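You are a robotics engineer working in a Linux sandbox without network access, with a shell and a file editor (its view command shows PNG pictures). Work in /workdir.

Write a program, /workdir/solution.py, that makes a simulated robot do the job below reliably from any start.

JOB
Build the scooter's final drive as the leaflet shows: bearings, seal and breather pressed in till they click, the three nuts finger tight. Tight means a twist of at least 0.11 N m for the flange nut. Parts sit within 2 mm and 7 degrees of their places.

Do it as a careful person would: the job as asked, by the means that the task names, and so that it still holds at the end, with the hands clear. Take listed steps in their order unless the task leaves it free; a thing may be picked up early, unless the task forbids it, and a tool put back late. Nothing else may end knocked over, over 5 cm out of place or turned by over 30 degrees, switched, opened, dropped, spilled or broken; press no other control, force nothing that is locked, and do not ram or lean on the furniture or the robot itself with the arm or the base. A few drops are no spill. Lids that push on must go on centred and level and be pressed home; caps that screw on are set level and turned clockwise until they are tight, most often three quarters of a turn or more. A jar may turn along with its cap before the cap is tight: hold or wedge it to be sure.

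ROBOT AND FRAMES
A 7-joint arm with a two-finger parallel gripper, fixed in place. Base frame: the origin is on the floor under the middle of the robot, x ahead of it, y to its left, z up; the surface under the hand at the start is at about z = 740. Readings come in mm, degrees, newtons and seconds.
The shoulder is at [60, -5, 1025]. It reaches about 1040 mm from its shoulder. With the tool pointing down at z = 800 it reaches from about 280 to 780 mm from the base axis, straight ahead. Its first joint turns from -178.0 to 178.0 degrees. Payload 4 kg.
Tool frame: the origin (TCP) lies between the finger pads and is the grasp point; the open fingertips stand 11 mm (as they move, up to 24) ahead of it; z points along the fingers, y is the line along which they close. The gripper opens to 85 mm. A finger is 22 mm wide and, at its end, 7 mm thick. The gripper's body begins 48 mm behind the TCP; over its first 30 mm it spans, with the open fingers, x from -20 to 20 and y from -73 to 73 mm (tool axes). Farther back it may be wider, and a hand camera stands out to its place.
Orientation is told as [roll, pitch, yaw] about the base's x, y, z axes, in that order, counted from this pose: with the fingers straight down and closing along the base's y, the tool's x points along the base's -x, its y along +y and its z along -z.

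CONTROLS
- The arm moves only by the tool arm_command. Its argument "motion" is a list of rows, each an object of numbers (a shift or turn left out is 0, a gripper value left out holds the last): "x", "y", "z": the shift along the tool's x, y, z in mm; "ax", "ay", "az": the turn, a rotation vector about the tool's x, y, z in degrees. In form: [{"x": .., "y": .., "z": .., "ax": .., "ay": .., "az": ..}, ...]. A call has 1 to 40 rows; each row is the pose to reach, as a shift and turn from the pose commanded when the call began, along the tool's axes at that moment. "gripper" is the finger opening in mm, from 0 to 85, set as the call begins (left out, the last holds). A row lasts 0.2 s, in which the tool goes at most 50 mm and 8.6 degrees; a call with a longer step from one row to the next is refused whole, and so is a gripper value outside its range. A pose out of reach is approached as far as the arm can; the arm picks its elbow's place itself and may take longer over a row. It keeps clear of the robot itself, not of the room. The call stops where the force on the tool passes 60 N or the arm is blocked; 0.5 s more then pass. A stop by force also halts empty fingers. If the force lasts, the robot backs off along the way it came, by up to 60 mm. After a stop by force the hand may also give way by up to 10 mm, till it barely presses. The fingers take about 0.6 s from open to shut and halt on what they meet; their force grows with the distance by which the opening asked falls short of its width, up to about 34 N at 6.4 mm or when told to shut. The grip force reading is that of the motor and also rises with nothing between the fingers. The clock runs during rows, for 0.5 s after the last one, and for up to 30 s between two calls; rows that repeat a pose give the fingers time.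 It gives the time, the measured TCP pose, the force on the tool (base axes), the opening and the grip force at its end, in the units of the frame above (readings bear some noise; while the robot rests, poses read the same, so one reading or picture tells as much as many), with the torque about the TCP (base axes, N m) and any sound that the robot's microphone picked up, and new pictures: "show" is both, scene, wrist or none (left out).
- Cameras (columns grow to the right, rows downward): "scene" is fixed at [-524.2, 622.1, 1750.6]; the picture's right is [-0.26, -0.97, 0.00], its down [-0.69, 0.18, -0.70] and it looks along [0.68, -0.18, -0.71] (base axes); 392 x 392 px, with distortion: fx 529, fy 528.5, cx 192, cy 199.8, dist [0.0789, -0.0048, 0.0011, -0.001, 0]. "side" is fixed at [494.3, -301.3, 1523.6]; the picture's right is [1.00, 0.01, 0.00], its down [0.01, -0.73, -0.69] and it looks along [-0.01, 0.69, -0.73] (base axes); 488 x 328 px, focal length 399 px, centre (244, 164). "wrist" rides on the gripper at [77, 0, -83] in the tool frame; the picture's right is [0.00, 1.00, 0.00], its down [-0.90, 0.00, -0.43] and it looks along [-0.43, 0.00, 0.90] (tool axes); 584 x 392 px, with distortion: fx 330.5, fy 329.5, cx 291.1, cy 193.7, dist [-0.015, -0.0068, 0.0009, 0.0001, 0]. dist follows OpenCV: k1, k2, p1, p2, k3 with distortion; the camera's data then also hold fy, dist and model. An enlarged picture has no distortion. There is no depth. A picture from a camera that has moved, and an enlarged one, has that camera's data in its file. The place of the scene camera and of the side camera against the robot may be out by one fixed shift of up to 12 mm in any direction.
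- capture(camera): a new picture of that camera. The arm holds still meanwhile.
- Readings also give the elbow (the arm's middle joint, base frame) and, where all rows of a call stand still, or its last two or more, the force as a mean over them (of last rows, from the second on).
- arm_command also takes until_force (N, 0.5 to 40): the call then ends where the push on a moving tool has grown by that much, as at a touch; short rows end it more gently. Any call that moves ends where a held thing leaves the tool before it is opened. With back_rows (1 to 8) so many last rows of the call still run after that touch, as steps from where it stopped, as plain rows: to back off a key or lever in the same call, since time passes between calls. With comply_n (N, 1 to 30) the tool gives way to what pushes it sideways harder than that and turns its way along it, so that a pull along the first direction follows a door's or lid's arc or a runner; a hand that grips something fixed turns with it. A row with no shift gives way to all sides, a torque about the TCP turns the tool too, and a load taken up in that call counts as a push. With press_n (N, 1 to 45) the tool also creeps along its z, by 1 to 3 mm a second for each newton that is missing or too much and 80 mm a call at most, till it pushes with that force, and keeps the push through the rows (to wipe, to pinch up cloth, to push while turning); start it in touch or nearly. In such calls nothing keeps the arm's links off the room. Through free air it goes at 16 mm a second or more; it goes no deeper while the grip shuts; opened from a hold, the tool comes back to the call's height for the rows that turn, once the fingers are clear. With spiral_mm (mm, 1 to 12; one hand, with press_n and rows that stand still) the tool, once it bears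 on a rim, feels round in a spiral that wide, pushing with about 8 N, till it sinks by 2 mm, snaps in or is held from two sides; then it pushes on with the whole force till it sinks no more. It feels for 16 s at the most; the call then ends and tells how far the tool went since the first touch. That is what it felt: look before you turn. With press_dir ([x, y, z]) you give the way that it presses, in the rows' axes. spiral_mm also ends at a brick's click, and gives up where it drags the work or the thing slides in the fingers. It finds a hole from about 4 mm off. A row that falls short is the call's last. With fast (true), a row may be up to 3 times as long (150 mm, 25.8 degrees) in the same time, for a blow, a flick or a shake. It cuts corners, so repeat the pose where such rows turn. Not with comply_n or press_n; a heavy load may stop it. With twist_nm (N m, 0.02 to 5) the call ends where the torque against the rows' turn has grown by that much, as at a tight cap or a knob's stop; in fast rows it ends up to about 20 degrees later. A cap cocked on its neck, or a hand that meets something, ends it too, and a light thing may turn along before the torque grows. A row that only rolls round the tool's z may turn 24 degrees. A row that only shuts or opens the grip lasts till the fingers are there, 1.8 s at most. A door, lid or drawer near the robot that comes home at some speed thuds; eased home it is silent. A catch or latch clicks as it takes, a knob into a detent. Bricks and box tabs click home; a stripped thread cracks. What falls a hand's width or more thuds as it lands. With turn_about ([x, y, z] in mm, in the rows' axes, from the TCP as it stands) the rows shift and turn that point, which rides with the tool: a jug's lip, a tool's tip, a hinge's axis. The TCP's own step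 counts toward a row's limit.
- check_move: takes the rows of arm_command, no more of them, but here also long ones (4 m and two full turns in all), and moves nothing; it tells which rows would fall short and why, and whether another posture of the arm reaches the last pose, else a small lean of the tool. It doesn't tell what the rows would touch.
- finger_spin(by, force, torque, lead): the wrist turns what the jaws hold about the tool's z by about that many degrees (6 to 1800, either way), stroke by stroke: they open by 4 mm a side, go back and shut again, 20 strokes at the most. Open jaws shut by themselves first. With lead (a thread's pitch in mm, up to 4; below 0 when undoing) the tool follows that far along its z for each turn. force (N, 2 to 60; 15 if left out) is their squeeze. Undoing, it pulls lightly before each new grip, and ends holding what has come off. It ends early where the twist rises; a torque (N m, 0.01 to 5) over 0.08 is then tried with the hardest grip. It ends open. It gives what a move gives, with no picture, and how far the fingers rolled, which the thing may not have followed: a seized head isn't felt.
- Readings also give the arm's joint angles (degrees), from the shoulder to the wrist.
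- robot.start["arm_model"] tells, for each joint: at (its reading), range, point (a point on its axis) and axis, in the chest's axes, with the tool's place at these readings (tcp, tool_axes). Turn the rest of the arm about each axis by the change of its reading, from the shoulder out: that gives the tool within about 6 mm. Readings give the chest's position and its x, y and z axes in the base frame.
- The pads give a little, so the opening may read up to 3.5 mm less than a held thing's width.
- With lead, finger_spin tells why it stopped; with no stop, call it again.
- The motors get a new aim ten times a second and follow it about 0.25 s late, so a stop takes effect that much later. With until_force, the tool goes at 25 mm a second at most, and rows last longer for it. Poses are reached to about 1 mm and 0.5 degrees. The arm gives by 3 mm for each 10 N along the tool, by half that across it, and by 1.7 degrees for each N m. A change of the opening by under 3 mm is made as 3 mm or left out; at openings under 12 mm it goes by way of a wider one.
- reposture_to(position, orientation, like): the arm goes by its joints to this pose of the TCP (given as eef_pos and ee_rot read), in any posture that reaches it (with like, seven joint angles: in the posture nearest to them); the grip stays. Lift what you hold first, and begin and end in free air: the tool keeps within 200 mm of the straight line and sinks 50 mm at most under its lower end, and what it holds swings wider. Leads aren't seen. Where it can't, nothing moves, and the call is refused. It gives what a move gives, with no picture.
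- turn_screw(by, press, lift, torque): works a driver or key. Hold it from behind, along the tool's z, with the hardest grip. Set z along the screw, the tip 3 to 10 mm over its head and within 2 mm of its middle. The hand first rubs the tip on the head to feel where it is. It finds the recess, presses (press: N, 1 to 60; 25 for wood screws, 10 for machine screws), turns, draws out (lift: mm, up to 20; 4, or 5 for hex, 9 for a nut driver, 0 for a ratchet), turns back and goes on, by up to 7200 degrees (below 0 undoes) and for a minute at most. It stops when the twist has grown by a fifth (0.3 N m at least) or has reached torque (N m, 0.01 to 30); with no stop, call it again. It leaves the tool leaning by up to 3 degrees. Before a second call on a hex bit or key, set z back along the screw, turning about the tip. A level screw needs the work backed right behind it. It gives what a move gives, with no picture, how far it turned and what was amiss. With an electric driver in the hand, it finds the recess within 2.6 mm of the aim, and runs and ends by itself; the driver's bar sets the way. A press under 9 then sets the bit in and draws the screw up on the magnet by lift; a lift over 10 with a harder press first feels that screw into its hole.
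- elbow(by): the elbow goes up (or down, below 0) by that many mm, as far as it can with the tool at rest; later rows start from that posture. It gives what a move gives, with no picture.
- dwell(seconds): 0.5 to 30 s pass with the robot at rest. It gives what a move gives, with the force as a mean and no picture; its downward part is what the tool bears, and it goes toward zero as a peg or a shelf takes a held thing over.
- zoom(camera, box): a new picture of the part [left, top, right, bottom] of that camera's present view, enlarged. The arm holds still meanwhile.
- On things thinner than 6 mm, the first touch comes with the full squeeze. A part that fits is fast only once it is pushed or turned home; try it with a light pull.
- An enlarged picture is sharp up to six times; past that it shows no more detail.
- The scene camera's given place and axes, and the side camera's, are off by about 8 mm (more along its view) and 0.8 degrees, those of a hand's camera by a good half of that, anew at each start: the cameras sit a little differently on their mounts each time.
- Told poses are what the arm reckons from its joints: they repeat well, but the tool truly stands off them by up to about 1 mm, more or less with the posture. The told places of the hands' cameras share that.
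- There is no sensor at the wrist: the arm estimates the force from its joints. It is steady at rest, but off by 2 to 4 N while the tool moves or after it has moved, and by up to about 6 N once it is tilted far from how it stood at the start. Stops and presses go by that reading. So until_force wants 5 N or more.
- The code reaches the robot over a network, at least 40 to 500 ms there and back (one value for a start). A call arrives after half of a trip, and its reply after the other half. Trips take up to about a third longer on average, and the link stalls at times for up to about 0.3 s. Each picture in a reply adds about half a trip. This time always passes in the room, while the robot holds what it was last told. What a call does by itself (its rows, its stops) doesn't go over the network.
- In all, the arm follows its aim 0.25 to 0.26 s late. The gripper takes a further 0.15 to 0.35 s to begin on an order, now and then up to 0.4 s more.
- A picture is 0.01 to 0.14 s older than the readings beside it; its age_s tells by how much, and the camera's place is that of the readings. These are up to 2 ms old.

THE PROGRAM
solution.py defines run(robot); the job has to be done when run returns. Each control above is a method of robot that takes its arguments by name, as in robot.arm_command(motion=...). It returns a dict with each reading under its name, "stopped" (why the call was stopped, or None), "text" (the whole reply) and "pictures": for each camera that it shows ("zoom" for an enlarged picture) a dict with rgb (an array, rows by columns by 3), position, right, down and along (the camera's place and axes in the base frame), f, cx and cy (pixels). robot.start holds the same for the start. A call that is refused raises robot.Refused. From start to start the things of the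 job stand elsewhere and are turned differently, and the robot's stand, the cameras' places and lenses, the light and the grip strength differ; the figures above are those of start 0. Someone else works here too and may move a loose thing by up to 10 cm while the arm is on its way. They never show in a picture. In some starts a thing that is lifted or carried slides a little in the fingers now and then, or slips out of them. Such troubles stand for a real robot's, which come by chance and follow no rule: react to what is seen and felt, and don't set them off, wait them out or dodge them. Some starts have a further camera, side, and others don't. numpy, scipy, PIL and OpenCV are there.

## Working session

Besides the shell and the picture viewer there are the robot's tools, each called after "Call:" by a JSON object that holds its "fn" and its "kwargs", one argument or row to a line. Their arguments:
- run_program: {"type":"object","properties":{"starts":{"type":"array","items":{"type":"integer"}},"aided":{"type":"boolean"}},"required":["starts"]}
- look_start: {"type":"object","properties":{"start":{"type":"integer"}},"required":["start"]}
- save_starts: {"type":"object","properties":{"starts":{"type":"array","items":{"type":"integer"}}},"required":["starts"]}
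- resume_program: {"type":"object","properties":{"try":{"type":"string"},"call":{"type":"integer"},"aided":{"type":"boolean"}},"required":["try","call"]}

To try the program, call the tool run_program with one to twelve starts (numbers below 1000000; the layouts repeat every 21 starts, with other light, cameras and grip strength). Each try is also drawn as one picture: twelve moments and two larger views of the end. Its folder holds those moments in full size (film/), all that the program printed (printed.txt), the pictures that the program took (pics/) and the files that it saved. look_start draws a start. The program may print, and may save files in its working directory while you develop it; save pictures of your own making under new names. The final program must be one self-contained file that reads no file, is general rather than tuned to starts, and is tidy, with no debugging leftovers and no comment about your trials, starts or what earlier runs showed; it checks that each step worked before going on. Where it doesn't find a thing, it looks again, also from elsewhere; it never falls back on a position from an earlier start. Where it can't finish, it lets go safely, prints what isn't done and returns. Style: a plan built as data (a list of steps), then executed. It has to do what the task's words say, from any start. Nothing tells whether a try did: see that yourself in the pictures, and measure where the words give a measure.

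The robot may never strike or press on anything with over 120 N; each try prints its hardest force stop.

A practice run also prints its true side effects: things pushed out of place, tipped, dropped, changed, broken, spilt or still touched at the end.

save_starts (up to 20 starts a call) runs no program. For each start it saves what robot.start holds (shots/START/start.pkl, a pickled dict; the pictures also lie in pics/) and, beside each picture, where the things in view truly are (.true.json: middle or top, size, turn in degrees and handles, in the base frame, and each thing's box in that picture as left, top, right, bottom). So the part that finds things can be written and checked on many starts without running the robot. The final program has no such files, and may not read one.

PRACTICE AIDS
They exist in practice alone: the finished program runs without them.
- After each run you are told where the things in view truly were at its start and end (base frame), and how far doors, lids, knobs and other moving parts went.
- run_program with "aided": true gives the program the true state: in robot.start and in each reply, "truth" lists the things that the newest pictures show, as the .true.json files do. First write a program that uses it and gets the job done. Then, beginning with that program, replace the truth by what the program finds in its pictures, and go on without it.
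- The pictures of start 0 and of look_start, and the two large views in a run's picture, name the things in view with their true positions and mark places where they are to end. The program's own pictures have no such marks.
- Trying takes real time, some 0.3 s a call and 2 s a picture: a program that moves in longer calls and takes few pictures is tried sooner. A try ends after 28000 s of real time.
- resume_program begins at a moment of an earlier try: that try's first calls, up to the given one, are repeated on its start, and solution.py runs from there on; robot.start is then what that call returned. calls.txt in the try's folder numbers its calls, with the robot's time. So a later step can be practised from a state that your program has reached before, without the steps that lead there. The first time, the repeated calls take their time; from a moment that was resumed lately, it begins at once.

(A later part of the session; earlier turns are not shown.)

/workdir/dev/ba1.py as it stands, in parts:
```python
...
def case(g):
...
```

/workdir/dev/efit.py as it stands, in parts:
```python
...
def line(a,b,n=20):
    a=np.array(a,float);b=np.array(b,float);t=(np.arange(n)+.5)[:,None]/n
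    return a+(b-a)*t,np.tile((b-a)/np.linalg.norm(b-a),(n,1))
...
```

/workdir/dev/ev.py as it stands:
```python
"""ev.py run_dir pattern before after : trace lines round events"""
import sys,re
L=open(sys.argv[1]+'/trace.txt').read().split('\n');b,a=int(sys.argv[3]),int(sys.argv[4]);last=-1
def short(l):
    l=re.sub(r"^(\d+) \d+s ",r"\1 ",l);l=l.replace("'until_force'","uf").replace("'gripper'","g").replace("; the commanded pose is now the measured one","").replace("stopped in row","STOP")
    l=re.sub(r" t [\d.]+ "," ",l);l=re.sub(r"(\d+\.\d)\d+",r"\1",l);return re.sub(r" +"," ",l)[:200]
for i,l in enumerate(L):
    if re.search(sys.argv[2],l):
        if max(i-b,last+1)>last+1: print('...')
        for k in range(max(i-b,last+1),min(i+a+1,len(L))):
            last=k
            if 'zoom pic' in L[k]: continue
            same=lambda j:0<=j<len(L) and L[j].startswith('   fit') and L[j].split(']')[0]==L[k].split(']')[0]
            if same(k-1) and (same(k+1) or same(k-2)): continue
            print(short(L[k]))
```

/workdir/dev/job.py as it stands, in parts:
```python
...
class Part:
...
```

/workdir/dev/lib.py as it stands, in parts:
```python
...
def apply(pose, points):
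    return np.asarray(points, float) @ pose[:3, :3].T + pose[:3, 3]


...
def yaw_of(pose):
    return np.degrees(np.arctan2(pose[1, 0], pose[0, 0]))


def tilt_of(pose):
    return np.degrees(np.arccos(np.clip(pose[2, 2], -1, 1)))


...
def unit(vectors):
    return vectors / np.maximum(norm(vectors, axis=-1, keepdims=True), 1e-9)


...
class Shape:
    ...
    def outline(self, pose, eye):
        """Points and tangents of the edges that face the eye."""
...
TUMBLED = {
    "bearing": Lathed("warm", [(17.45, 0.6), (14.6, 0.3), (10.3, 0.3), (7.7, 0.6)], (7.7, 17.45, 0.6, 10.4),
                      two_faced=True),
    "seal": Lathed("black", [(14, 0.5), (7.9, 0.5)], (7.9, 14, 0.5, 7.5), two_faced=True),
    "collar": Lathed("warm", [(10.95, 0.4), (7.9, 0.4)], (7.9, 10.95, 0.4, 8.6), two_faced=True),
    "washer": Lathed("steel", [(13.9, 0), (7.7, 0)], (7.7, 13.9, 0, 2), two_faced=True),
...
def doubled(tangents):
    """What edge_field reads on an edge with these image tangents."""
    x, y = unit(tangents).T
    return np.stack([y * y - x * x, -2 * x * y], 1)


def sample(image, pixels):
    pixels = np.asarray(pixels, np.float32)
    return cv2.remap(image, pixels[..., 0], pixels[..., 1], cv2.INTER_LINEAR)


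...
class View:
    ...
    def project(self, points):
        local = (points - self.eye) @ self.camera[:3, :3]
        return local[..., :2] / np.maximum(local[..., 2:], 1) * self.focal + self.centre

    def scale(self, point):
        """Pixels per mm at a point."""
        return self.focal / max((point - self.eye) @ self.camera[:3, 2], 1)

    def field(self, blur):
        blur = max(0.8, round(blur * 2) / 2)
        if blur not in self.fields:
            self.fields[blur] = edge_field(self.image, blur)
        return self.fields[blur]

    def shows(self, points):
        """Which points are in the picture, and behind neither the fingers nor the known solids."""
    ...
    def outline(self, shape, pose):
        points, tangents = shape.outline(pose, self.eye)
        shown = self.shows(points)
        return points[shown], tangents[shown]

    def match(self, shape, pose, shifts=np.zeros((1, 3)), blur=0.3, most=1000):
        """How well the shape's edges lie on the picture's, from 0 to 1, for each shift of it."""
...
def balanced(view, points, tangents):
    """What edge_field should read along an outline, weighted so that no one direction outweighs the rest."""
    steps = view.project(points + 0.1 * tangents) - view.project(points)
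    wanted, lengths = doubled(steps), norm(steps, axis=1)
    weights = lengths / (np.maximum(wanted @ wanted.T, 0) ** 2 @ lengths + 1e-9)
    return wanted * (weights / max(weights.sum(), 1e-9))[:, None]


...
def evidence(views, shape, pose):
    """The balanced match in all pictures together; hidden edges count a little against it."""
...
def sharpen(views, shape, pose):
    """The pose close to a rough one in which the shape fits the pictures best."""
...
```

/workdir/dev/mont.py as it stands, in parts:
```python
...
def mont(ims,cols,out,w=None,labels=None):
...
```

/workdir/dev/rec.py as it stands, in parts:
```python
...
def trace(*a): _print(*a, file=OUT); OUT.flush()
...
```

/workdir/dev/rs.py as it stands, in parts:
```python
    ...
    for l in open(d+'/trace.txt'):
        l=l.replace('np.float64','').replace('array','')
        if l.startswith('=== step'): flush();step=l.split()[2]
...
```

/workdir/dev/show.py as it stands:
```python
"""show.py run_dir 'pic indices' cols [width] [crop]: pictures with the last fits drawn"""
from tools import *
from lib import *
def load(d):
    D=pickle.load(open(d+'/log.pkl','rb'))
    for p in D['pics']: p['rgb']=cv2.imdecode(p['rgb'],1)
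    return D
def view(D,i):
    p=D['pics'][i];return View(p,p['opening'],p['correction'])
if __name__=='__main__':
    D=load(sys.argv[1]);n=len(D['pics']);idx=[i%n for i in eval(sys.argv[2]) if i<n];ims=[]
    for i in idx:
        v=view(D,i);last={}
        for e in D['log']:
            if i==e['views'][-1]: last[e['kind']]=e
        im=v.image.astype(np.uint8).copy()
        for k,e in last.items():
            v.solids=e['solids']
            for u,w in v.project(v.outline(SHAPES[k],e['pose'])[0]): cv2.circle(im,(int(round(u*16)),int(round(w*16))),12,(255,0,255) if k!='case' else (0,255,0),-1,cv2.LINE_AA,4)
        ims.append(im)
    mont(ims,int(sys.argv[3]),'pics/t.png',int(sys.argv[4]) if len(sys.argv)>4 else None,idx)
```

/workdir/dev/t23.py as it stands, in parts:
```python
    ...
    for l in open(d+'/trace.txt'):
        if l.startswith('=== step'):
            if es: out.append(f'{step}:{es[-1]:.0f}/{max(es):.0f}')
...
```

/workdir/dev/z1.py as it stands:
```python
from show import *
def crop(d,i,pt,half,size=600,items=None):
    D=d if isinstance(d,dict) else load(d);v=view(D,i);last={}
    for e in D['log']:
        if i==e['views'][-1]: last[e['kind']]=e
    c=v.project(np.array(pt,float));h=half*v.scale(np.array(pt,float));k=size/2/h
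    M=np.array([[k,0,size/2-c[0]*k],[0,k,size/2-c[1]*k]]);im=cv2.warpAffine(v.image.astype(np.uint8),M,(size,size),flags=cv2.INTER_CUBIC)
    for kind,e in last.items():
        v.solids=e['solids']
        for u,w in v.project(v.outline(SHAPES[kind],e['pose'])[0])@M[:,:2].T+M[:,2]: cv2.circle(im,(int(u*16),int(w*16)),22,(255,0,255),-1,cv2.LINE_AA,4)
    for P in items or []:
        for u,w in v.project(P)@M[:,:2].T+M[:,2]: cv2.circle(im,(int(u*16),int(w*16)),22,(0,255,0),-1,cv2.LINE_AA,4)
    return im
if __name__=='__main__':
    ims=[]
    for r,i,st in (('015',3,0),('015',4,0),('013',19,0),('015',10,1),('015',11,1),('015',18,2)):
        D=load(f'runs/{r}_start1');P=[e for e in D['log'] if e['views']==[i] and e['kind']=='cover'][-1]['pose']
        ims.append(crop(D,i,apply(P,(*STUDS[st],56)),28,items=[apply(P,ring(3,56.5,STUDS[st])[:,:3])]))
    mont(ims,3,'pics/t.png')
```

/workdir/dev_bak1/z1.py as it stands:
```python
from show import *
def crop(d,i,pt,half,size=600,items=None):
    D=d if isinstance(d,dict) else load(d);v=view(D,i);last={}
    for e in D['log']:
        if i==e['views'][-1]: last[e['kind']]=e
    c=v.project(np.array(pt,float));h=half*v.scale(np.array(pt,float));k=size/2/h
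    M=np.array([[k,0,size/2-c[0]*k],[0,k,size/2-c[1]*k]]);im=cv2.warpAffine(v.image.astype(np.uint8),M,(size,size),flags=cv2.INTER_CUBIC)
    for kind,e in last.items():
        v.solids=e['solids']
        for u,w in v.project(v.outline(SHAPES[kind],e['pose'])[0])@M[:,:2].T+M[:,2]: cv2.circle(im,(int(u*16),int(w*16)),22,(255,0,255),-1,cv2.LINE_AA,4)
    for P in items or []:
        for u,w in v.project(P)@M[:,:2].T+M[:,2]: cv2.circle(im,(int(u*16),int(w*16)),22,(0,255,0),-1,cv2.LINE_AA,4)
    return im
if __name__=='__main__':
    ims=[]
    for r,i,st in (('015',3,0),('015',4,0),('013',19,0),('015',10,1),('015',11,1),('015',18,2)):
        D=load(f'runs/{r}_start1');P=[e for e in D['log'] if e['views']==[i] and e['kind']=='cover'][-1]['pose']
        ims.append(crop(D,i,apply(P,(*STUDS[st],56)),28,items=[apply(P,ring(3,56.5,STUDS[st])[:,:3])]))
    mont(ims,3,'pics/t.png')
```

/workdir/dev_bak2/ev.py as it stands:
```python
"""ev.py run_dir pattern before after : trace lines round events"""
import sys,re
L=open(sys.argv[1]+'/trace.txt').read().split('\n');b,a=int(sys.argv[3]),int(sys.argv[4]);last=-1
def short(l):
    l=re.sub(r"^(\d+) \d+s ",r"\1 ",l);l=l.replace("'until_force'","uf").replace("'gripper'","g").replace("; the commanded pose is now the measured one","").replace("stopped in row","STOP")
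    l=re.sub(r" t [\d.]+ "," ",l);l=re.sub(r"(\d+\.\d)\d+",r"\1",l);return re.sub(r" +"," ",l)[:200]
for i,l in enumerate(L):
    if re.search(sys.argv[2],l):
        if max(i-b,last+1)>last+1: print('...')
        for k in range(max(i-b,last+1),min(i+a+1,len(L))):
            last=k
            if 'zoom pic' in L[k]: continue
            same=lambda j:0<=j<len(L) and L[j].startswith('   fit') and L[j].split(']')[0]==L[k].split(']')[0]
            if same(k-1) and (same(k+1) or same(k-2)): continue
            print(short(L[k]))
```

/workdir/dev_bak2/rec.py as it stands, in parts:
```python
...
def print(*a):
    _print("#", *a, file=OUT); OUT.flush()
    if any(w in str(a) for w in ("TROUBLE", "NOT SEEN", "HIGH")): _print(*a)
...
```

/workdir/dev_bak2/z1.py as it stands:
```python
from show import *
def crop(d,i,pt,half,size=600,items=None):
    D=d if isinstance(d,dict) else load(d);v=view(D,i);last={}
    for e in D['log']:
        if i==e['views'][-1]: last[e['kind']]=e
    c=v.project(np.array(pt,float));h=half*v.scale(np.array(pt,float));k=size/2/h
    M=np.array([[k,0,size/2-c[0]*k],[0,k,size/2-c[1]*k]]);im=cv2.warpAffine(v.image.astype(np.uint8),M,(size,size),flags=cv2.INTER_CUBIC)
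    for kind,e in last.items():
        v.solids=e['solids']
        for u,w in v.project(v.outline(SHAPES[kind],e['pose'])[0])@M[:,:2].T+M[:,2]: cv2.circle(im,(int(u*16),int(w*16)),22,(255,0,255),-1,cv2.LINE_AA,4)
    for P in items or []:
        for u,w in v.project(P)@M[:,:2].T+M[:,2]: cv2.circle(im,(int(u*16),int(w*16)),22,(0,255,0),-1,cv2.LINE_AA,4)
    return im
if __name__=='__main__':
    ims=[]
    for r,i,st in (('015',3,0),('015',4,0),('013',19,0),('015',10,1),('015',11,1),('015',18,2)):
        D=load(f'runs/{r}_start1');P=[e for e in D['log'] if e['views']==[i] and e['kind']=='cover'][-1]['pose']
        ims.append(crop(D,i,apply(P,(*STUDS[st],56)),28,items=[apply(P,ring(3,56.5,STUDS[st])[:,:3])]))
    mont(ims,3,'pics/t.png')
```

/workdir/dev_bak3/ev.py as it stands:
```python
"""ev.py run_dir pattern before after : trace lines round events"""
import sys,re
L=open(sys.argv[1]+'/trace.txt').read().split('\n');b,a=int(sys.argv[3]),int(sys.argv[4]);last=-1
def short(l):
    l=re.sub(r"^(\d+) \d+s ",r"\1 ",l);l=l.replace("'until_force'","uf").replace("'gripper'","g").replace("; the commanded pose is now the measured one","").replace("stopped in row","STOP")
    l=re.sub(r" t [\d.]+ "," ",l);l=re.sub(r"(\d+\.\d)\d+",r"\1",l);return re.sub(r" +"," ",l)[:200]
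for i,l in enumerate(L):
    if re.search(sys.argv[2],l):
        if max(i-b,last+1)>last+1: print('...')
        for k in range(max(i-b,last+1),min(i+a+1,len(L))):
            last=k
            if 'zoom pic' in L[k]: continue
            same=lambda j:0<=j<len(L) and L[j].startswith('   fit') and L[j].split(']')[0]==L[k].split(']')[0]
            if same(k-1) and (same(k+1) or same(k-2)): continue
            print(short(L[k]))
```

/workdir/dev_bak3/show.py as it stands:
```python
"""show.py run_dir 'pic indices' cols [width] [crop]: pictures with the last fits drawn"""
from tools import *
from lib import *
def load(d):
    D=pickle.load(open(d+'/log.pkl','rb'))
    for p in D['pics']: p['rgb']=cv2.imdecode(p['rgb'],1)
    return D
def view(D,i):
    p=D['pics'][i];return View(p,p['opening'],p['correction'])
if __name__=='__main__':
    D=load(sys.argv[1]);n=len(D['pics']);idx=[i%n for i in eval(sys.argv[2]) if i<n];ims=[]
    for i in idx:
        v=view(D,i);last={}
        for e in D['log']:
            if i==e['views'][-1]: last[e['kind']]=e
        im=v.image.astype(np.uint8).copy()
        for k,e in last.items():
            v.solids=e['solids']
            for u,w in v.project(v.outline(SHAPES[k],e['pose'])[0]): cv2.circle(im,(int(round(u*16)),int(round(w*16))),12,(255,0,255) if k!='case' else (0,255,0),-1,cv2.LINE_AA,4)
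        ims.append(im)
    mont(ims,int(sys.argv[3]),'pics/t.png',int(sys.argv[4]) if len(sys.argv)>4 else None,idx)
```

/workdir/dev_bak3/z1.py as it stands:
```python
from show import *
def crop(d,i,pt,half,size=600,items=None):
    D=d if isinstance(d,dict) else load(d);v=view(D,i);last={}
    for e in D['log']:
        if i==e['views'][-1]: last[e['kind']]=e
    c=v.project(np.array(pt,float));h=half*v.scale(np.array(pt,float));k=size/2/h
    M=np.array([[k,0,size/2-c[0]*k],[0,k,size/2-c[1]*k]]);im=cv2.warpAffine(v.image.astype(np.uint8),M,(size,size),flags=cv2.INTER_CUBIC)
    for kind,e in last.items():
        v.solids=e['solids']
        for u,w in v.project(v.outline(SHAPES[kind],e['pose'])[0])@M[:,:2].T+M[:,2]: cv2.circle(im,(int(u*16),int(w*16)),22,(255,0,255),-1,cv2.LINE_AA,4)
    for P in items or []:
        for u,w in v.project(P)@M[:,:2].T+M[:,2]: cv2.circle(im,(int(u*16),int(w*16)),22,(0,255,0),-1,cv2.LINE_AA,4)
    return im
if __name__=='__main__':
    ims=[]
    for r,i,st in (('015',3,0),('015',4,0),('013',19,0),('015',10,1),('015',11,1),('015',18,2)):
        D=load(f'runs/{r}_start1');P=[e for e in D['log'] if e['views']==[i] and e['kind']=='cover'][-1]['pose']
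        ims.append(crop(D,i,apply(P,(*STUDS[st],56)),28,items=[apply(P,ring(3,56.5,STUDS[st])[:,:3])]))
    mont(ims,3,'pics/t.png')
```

View /workdir/pics/t.png

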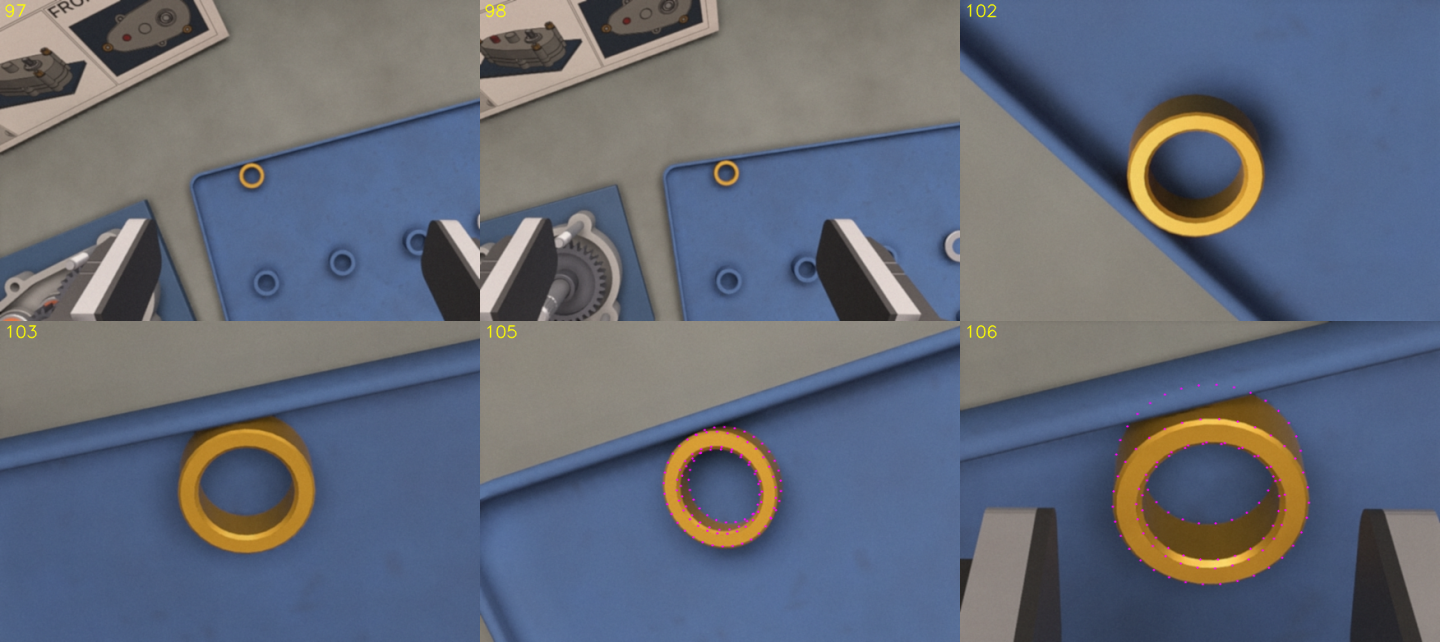

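```bash
cd /workdir; grep -h "# tumbled\|# DROP" runs/022_start4/trace.txt | sed 's/np.float64//g' | cut -c1-330 | sed -n '1,3p;13,24p'; echo; grep -h "# tumbled\|# DROP" runs/022_start11/trace.txt | sed 's/np.float64//g' | cut -c1-300 | sed -n '7,10p'; python3 - <<'E'
import sys;sys.path.insert(0,'/workdir/dev')
from z1 import *
for s in (4,11):
    D=pickle.load(open(f'runs/022_start{s}/log.pkl','rb'));c=D['states'][0]['d']['case'];print(s,c[:3,3],yaw_of(c),[ (i,x['point'].round()) for i,x in enumerate(D['cases']) if s==4 and 12<i<20 or i in (0,4)])
E
```

```text
# DROP bearing 0 [-27.  11.   8.]
# tumbled 0 [34, 35, 36, 37, 38] cpu 21 [(0.68, [497.1, 341.8, 774.7], 6), (0.64, [528.6, 310.6, 773.2], 18)] truth [([528.0, 309.0, 763.0], 0), ([467.0, 366.0, 775.0], 90), ([497.0, 340.0, 763.0], 0)]
# tumbled 1 [42, 43, 44, 45, 46] cpu 22 [(0.73, [497.3, 340.3, 773.2], 0), (0.67, [527.6, 310.9, 775.6], 6), (0.63, [497.4, 340.7, 777.3], 6)] truth [([528.0, 309.0, 763.0], 0), ([466.0, 365.0, 774.0], 90), ([497.0, 340.0, 763.0], 0)]
# DROP large gear 0 [ 63. -38.  19.]
# tumbled 11 [138, 139, 140, 141, 142] cpu 44 [(0.65, [515.8, 266.6, 779.2], 0), (0.28, [514.2, 263.6, 766.0], 28), (0.09, [504.9, 306.8, 772.8], 106)] truth [([516.0, 266.0, 778.0], 0)]
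# tumbled 12 [146, 147, 148, 149, 150] cpu 25 [(0.71, [541.7, 77.7, 755.5], 0), (0.2, [543.2, 78.1, 763.7], 0), (0.14, [596.0, -8.6, 752.3], 16)] truth [([541.0, 77.0, 754.0], 0)]
# DROP collar 60 [163.  30.  39.]
# tumbled 13 [163, 164, 165, 166, 167] cpu 16 [] truth [([447.0, 525.0, 751.0], 90)]
# tumbled 14 [168, 169, 170, 171, 172] cpu 12 [] truth [([447.0, 525.0, 751.0], 90)]
# tumbled 15 [173, 174, 175, 176, 177] cpu 14 [] truth [([447.0, 525.0, 751.0], 90)]
# tumbled 16 [178, 179, 180, 181, 182] cpu 14 [(0.16, [779.3, 101.5, 799.2], 58), (0.14, [780.8, 92.8, 750.2], 24), (0.13, [783.1, 96.4, 790.8], 10)] truth [([447.0, 525.0, 751.0], 90)]
# tumbled 17 [183, 184, 185, 186, 187] cpu 20 [] truth [([447.0, 525.0, 751.0], 90)]
# tumbled 18 [188, 189, 190, 191, 192] cpu 11 [] truth [([447.0, 525.0, 751.0], 90)]
# tumbled 19 [193, 194, 195, 196, 197] cpu 15 [] truth [([447.0, 525.0, 751.0], 90)]
# DROP small gear 80 [138. -81.  24.]

# DROP collar 0 [85. -1.  4.]
# tumbled 4 [100, 101, 102, 103, 104] cpu 21 [(0.65, [355.7, 436.7, 776.2], 29), (0.59, [357.6, 439.3, 772.3], 19), (0.58, [354.8, 438.1, 780.9], 29)] truth [([664.0, 222.0, 755.0], 90)]
# tumbled 5 [108, 109, 110, 111, 112] cpu 24 [(0.76, [351.2, 440.2, 771.7], 1), (0.69, [350.1, 440.3, 776.4], 3), (0.47, [352.2, 441.3, 782.3], 23)] truth [([664.0, 222.0, 755.0], 90)]
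# tumbled 6 [116, 117, 118, 119, 120] cpu 25 [(0.74, [351.0, 440.2, 771.9], 1), (0.67, [350.3, 440.2, 777.8], 10)] truth [([664.0, 222.0, 755.0], 90)]
4 [498.51 338.8  741.06] -45.4469352054818 [(0, array([487., 366., 756.])), (4, array([497., 340., 756.])), (13, array([630., 243., 756.])), (14, array([796., 313., 756.])), (15, array([652., 422., 756.])), (16, array([774., 135., 756.])), (17, array([487., 351., 756.])), (18, array([609.,  64., 756.])), (19, array([465., 172., 756.]))]
11 [381.19 410.47 740.62] -44.9703767911157 [(0, array([594., 266., 756.])), (4, array([441., 350., 756.]))]
```

```bash
cd /workdir; python3 dev/ev.py runs/022_start5 "# tumbled 1[345] " 0 22 | grep -v "^[0-9]* arm.*{}" | cut -c1-190 | head -40; python3 - <<'E'
import sys;sys.path.insert(0,'/workdir/dev')
from z1 import *
ims=[]
for s,k in ((5,14),(9,18),(11,35),(10,9),(10,11)):
    D=load(f'runs/022_start{s}');C=D['cases'][k];sh=TUMBLED[C['kind']];i0=C['views'][-1]+1;V=[view(D,i) for i in (i0,i0+1,i0+2)]+[view(D,i) for i in C['views'][:2]]
    for v in V:v.solids=C['solids']
    P=sharpen(V,sh,C['found'][0]);print(s,k,round(evidence(V,sh,P),2),apply(P,sh.middle).round(1),round(tilt_of(P)),C['floor'])
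    D2=dict(D,log=[]);ims+=[crop(D2,i,apply(P,sh.middle),sh.size*2,240,[v.outline(sh,P)[0]]) for i,v in zip((i0,i0+1,i0+2),V)]
mont(ims,6,'pics/t.png')
E
```

```text
...
# tumbled 13 [235, 236, 237, 238, 239] cpu 31 [(0.7, [68.8, 484.0, 752.6], 91), (0.6, [69.0, 484.0, 757.3], 91)] truth []
# close [240, 241, 242, 235, 236] 0.8 [69.0, 484.1, 753.2] 90
# find_fallen (([69.0, 484.1, 753.2], 90), 'case', [-203.0, 455.0, 12.0]) cpu 33
# plan_cross_grasp (array([ 89., 488., 774., 1., -10., 0.]), np.float64(15.0), 'room 34.8', 'low 8.0') cpu 0
702 arm 17 {g: 24.0} [69.0, 519.6, 882.8] [0.1, 0.1, -89.9] F [-0.2, 0.5, -0.9] w 24.2 0.0 e 1332 
704 arm 5 {uf: 7} [68.3, 487.4, 774.4] [0.3, -10.3, -89.9] F [0.0, 0.6, -0.2] w 24.2 0.1 e 1267 
705 arm 3 {g: 0.0} [68.4, 487.5, 774.7] [0.3, -10.2, -89.9] F [0.5, 0.6, 0.4] w 14.8 35.6 e 1268 
# plan_setting_down (array([ 89., 470., 775., 1., 23., 0.]), 'tilt', 57) cpu 0
709 arm 3 {uf: 6} [69.7, 470.1, 775.1] [0.0, 22.9, -89.6] F [1.4, -0.2, -1.2] w 14.8 35.9 e 1358 STOP 3: FORCE
710 arm 3 {g: 21.0} [69.7, 470.0, 775.1] [0.0, 22.9, -89.6] F [1.5, -0.1, -1.8] w 20.7 0.1 e 1358 
713 arm 4 {g: 85.0} [103.6, 451.4, 971.1] [-0.1, 25.5, -95.6] F [2.0, -1.8, -1.6] w 85.0 0.1 e 1433 
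...
# tumbled 14 [243, 244, 245, 246, 247] cpu 36 [(0.7, [69.8, 484.4, 753.1], 90), (0.6, [69.8, 484.4, 757.5], 91)] truth []
# close [248, 249, 250, 243, 244] 0.8 [69.8, 484.4, 753.4] 90
# find_fallen (([69.8, 484.4, 753.4], 90), 'case', [-203.0, 454.0, 12.0]) cpu 37
# plan_cross_grasp (array([ 89., 484., 772., 2., -0., 0.]), np.float64(15.0), 'room 33.1', 'low 7.6') cpu 0
730 arm 17 {g: 24.0} [70.1, 519.3, 882.2] [0.2, -0.2, -89.6] F [1.2, -0.7, -2.1] w 24.2 0.2 e 1325 
732 arm 5 {uf: 7} [69.6, 483.9, 772.7] [0.2, -0.2, -89.5] F [1.0, 0.4, -2.0] w 24.2 0.1 e 1298 
733 arm 3 {g: 0.0} [69.7, 483.9, 772.8] [0.2, -0.2, -89.5] F [0.7, 1.3, -2.5] w 14.8 36.0 e 1298 
# plan_setting_down (array([ 89., 470., 774., 1., 23., 0.]), 'tilt', 67) cpu 0
737 arm 3 {uf: 6} [70.1, 470.3, 773.0] [0.5, 23.0, -89.8] F [0.2, -0.8, -1.7] w 14.8 35.1 e 1337 STOP 3: FORCE
738 arm 3 {g: 21.0} [70.0, 470.3, 773.0] [0.5, 23.0, -89.8] F [0.0, -0.9, -2.2] w 20.7 0.0 e 1337 
741 arm 4 {g: 85.0} [103.9, 451.2, 970.6] [0.1, 25.5, -95.6] F [1.3, -0.8, -1.8] w 85.0 0.1 e 1418 
...
# tumbled 15 [251, 252, 253, 254, 255] cpu 34 [(0.7, [70.4, 482.7, 752.7], 90), (0.6, [70.5, 482.6, 757.1], 91), (0.5, [65.5, 481.9, 750.4], 139)] truth []
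# close [256, 257, 258, 251, 252] 0.8 [70.6, 482.8, 753.2] 91
# find_fallen (([70.6, 482.8, 753.2], 91), 'case', [-203.0, 453.0, 12.0]) cpu 35
# plan_cross_grasp (array([ 89., 487., 774., 1., -11., 0.]), np.float64(15.0), 'room 33.1', 'low 7.9') cpu 0
758 arm 17 {g: 24.0} [70.6, 519.7, 882.2] [-0.1, 0.1, -90.0] F [2.4, -1.4, -1.2] w 24.2 0.0 e 1299 
760 arm 5 {uf: 7} [69.7, 486.2, 774.2] [-0.2, -10.6, -90.0] F [0.6, 1.1, -3.1] w 24.2 0.1 e 1230 
761 arm 3 {g: 0.0} [69.7, 486.4, 774.5] [-0.2, -10.6, -90.0] F [0.7, 1.4, -2.6] w 14.8 35.6 e 1230 
# plan_setting_down (array([ 89., 470., 775., 1., 23., 0.]), 'tilt', 57) cpu 0
765 arm 3 {uf: 6} [68.7, 470.2, 775.2] [-0.1, 23.3, -89.9] F [1.0, -0.8, -1.4] w 14.8 35.9 e 1308 STOP 3: FORCE
766 arm 3 {g: 21.0} [68.7, 470.2, 775.2] [-0.1, 23.3, -90.0] F [0.9, -0.6, -2.1] w 20.7 0.0 e 1308 
769 arm 4 {g: 85.0} [103.5, 452.7, 971.2] [-0.1, 25.3, -95.3] F [1.2, -1.4, -2.3] w 84.6 0.0 e 1389 
5 14 0.8 [ 69.8 484.4 753.4] 90 740.9534159030129
9 18 0.77 [113.5 570.5 752.4] 84 740.7027200116826
11 35 0.78 [-42.8 589.3 752.7] 89 740.617854177229
10 9 0.66 [105.8 726.9 753. ] 101 740.1722444924188
10 11 0.43 [106.7 738.8 753.2] 5 740.1722444924188
```

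View /workdir/pics/t.png

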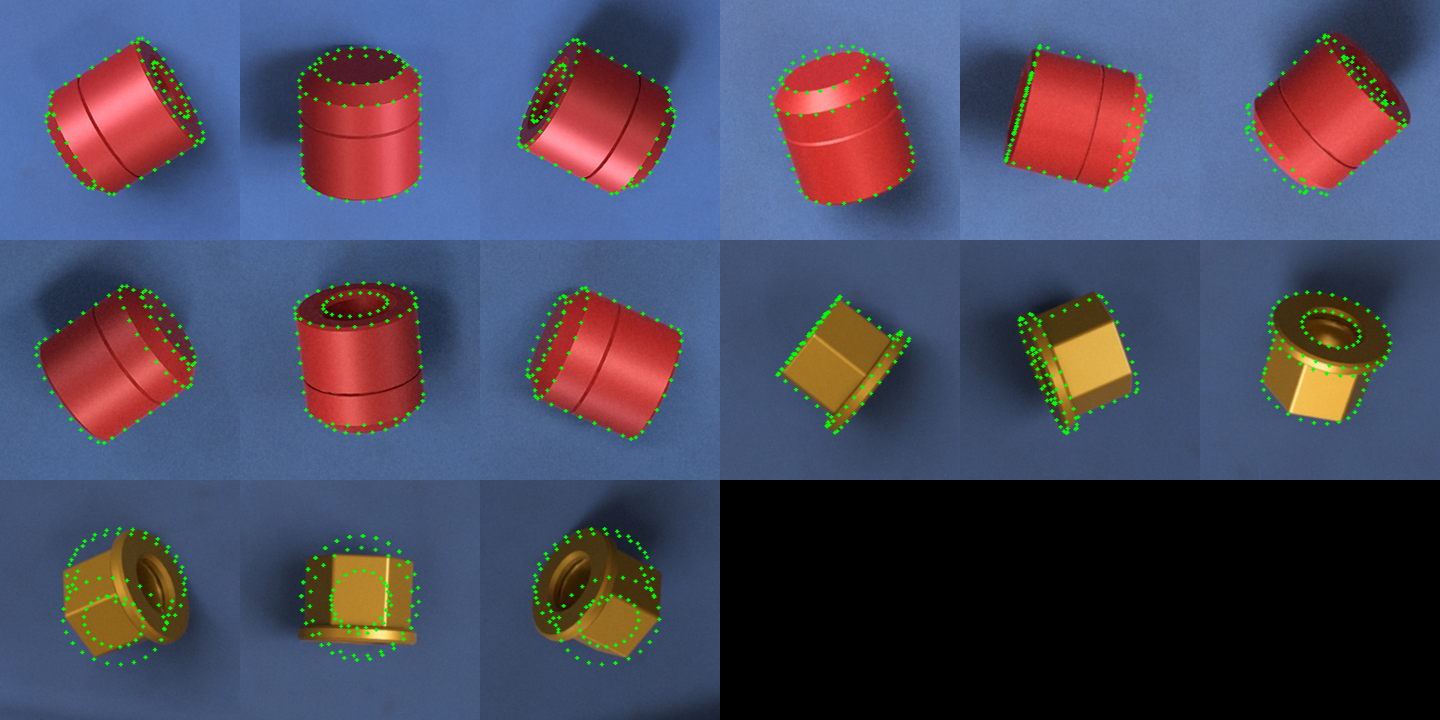

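```bash
cd /workdir; cat > dev/t24.py <<'E'
"""collect close-view candidates of all saved searches"""
from z1 import *
import re,glob
out=[]
for d in sorted(glob.glob('runs/02[12]_start*')):
    D=load(d);step=None;seen=set()
    for l in open(d+'/trace.txt'):
        l=l.replace('np.float64','')
        if l.startswith('=== step'): step=int(l.split()[2])
        elif l.startswith('# tumbled'): ci=int(l.split()[2]);rank=0;tr=eval(l.split('truth')[1])
        elif l.startswith('# close'):
            m=re.match(r'# close (\[.*?\]) (\S+) (\[.*?\]) (\d+)',l);C=D['cases'][ci];idx=eval(m[1]);sh=TUMBLED[C['kind']];P0=C['found'][rank];rank+=1
            key=(step,tuple(np.round(np.array(eval(m[3]))/8)),int(m[4])//20)
            if key in seen: continue
            seen.add(key)
            st=D['states'][step];case=st['d']['case']
            parts=[('case',case)]+[(a,case@b) for a,b in st['built'].values()]+[(a,b) for a,b in st['loose'] if a!=C['kind'] or (norm(C['solids'][:,:2]-b[:2,3],axis=1)<3).any()]
            V=[view(D,i) for i in idx]
            for v in V:v.solids=C['solids']
            P=sharpen(V,sh,P0);mid=apply(P,sh.middle)
            ok=None if not tr else min(norm(mid-t[0]) for t in tr)<5
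            out.append(dict(d=d,ci=ci,kind=C['kind'],idx=idx,P=P,parts=parts,ok=ok,q=float(m[2]),case=case))
pickle.dump(out,open('dev/t24.pkl','wb'));print(len(out))
E
cd /workdir; time PYTHONPATH=dev python3 dev/t24.py
cat > dev/t25.py <<'E'
from z1 import *
R=pickle.load(open('dev/t24.pkl','rb'));cur=None
def known(v,parts,w):
    K=np.zeros((*v.image.shape[:2],2),np.float32)
    for p in parts:
        pts,tan=v.outline(p.shape,p.pose)
        if not len(pts): continue
        a,b=v.project(pts-1.3*tan),v.project(pts+1.3*tan);th=max(2,round(w*v.scale(p.point)))
        for x,y,c in zip(a,b,doubled(b-a)): cv2.line(K,np.int32(x+.5),np.int32(y+.5),c.tolist(),th)
    return K
def ev(V,Ks,sh,P,mode):
    score=shown=0
    for v,K in zip(V,Ks):
        pts,tan=sh.outline(P,v.eye);w=balanced(v,pts,tan)*v.shows(pts)[:,None];px=v.project(pts)[None]
        k=sample(K,px)[0];f=sample(v.field(0.4*v.scale(P[:3,3])),px)[0]
        keep=1-np.clip(2*(k*unit(w)).sum(1),0,1) if mode!='any' else norm(k,axis=1)<.3
        score+=(f*w*keep[:,None]).sum();shown+=(norm(w,axis=1)*(keep if mode!='erase' else 1)).sum()
    return score/(.75*shown+.25*len(V))
for r in R:
    off=apply(inv(r['case']),r['P'][:3,3])
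    if abs(off[0])>115 or abs(off[1])>80: continue
    if cur!=r['d']: D=load(r['d']);cur=r['d']
    V=[view(D,i) for i in r['idx']];parts=[Part(*p) for p in r['parts']];sh=TUMBLED[r['kind']]
    for v in V:v.solids=D['cases'][r['ci']]['solids']
    o=[]
    for w in (1.0,1.8):
        Ks=[known(v,parts,w) for v in V];o+=[round(float(ev(V,Ks,sh,r['P'],m)),2) for m in ('hide','erase','any')]
    print(r['d'][5:],r['ci'],r['kind'],r['ok'],off.round(),r['q'],o)
E
PYTHONPATH=dev python3 dev/t25.py
```

```text
Traceback (most recent call last):
  File "/workdir/dev/t24.py", line 2, in <module>
    from z1 import *
  File "/workdir/dev/z1.py", line 1, in <module>
    from show import *
  File "/workdir/dev/show.py", line 2, in <module>
    from tools import *
  File "/workdir/dev/tools.py", line 2, in <module>
    import numpy as np,cv2
ModuleNotFoundError: No module named 'cv2'

real	0m0.115s
user	0m0.157s
sys	0m0.019s
Traceback (most recent call last):
  File "/workdir/dev/t25.py", line 1, in <module>
    from z1 import *
  File "/workdir/dev/z1.py", line 1, in <module>
    from show import *
  File "/workdir/dev/show.py", line 2, in <module>
    from tools import *
  File "/workdir/dev/tools.py", line 2, in <module>
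    import numpy as np,cv2
ModuleNotFoundError: No module named 'cv2'
```

```bash
cd /workdir; time python3 dev/t24.py && python3 dev/t25.py
```

```text
168
021_start0 1 large gear True [ 39. -14.  27.] 0.65 [0.62, 0.58, 0.62, 0.61, 0.56, 0.6]
021_start1 1 large gear True [ 9.  7. 26.] 0.61 [0.59, 0.55, 0.59, 0.59, 0.54, 0.58]
021_start3 4 large gear True [49. -5. 27.] 0.7 [0.68, 0.64, 0.7, 0.68, 0.63, 0.69]
022_start10 0 bearing True [ 54. -11.  27.] 0.8 [0.78, 0.75, 0.76, 0.78, 0.74, 0.75]
022_start10 12 seal None [ 0. -1. 89.] 0.29 [0.22, 0.19, 0.22, 0.2, 0.16, 0.21]
022_start10 12 seal None [ 84. -55.  13.] 0.18 [0.13, 0.12, 0.12, 0.11, 0.1, 0.11]
022_start10 12 seal None [ 88. -58.   2.] 0.25 [0.21, 0.2, 0.22, 0.2, 0.18, 0.21]
022_start10 15 seal None [15. 13. 80.] 0.86 [0.85, 0.8, 0.85, 0.84, 0.78, 0.84]
022_start10 17 breather None [-90. -15.  12.] 0.87 [0.87, 0.86, 0.88, 0.88, 0.86, 0.88]
022_start11 4 collar False [-39.   0.  31.] 0.53 [0.18, 0.11, 0.22, 0.12, 0.07, 0.17]
022_start11 5 collar False [-42.   0.  27.] 0.66 [0.22, 0.12, 0.21, 0.15, 0.07, 0.14]
022_start11 8 collar False [-42.  -0.  28.] 0.67 [0.25, 0.13, 0.25, 0.16, 0.07, 0.16]
022_start11 17 seal None [-73.   0.  83.] 0.26 [0.2, 0.18, 0.21, 0.17, 0.14, 0.19]
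022_start11 17 seal None [-67.  -4.  78.] 0.21 [0.15, 0.14, 0.16, 0.12, 0.1, 0.13]
022_start11 22 seal None [41.  0. 71.] 0.45 [0.31, 0.24, 0.31, 0.23, 0.15, 0.23]
022_start11 23 seal None [43.  7. 75.] 0.34 [0.22, 0.17, 0.22, 0.18, 0.13, 0.19]
022_start11 23 seal None [46.  2. 76.] 0.37 [0.21, 0.16, 0.22, 0.17, 0.11, 0.18]
022_start11 23 seal None [40. -0. 75.] 0.45 [0.28, 0.2, 0.28, 0.19, 0.11, 0.19]
022_start11 24 seal None [45. -0. 76.] 0.43 [0.29, 0.23, 0.3, 0.21, 0.14, 0.22]
022_start11 26 seal None [47.  1. 77.] 0.37 [0.24, 0.19, 0.25, 0.19, 0.13, 0.19]
022_start11 26 seal None [41. -1. 78.] 0.36 [0.18, 0.13, 0.18, 0.1, 0.06, 0.11]
022_start11 26 seal None [-76.  -2.  83.] 0.25 [0.19, 0.17, 0.19, 0.17, 0.14, 0.17]
022_start11 28 seal None [-74.   1.  84.] 0.24 [0.18, 0.16, 0.18, 0.17, 0.14, 0.16]
022_start11 30 seal None [-72.   5.  69.] 0.19 [0.12, 0.11, 0.13, 0.1, 0.09, 0.12]
022_start11 31 seal None [ 90. -54.   7.] 0.2 [0.2, 0.2, 0.2, 0.2, 0.19, 0.2]
022_start11 32 seal None [ 37. -53.  33.] 0.16 [0.13, 0.12, 0.19, 0.12, 0.11, 0.18]
022_start4 0 bearing False [-2. -0. 26.] 0.62 [0.2, 0.1, 0.21, 0.14, 0.06, 0.15]
022_start4 1 bearing False [-3.  1. 24.] 0.61 [0.24, 0.13, 0.24, 0.17, 0.08, 0.17]
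022_start4 6 bearing False [42.  0. 22.] 0.64 [0.2, 0.1, 0.21, 0.13, 0.06, 0.13]
022_start4 9 bearing False [42.  0. 26.] 0.6 [0.25, 0.14, 0.26, 0.17, 0.08, 0.18]
022_start4 11 large gear True [ 63. -38.  29.] 0.67 [0.65, 0.61, 0.66, 0.65, 0.6, 0.65]
022_start4 23 seal None [24. 19. 73.] 0.83 [0.83, 0.81, 0.83, 0.82, 0.79, 0.82]
022_start5 1 large gear True [-33. -65.  12.] 0.73 [0.73, 0.72, 0.73, 0.72, 0.72, 0.72]
022_start5 4 collar True [ 42. -69.   9.] 0.84 [0.84, 0.83, 0.84, 0.84, 0.82, 0.83]
022_start6 0 bearing True [ 17. -16.  27.] 0.76 [0.74, 0.67, 0.73, 0.74, 0.65, 0.72]
022_start6 9 nut True [-106.   27.    7.] 0.75 [0.72, 0.69, 0.72, 0.72, 0.67, 0.71]
022_start6 12 seal None [-41. -39.  22.] 0.66 [0.65, 0.63, 0.65, 0.65, 0.63, 0.64]
022_start7 3 collar True [-52. -23.  28.] 0.88 [0.87, 0.8, 0.83, 0.86, 0.78, 0.8]
022_start7 23 seal None [47. -0. 80.] 0.23 [0.18, 0.16, 0.18, 0.17, 0.15, 0.18]
022_start7 23 seal None [47. -5. 85.] 0.18 [0.11, 0.1, 0.12, 0.11, 0.09, 0.12]
022_start7 26 seal None [-1. -1. 62.] 0.41 [0.22, 0.17, 0.22, 0.19, 0.12, 0.18]
022_start7 26 seal None [47. -4. 86.] 0.2 [0.17, 0.16, 0.18, 0.16, 0.14, 0.17]
022_start7 27 seal None [-6.  0. 57.] 0.37 [0.24, 0.19, 0.24, 0.2, 0.14, 0.2]
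022_start7 27 seal None [42.  5. 79.] 0.25 [0.2, 0.16, 0.2, 0.19, 0.14, 0.18]
022_start8 0 bearing True [16. 71.  9.] 0.92 [0.92, 0.91, 0.92, 0.92, 0.91, 0.91]
022_start8 9 collar True [ 73. -11.  24.] 0.74 [0.71, 0.65, 0.7, 0.7, 0.62, 0.69]
022_start9 10 nut True [-82. -21.  12.] 0.81 [0.81, 0.81, 0.82, 0.81, 0.81, 0.81]
022_start9 13 seal None [ 27. -22.  72.] 0.67 [0.67, 0.66, 0.68, 0.67, 0.65, 0.67]
real	1m33.470s
user	1m31.134s
sys	0m1.015s
```

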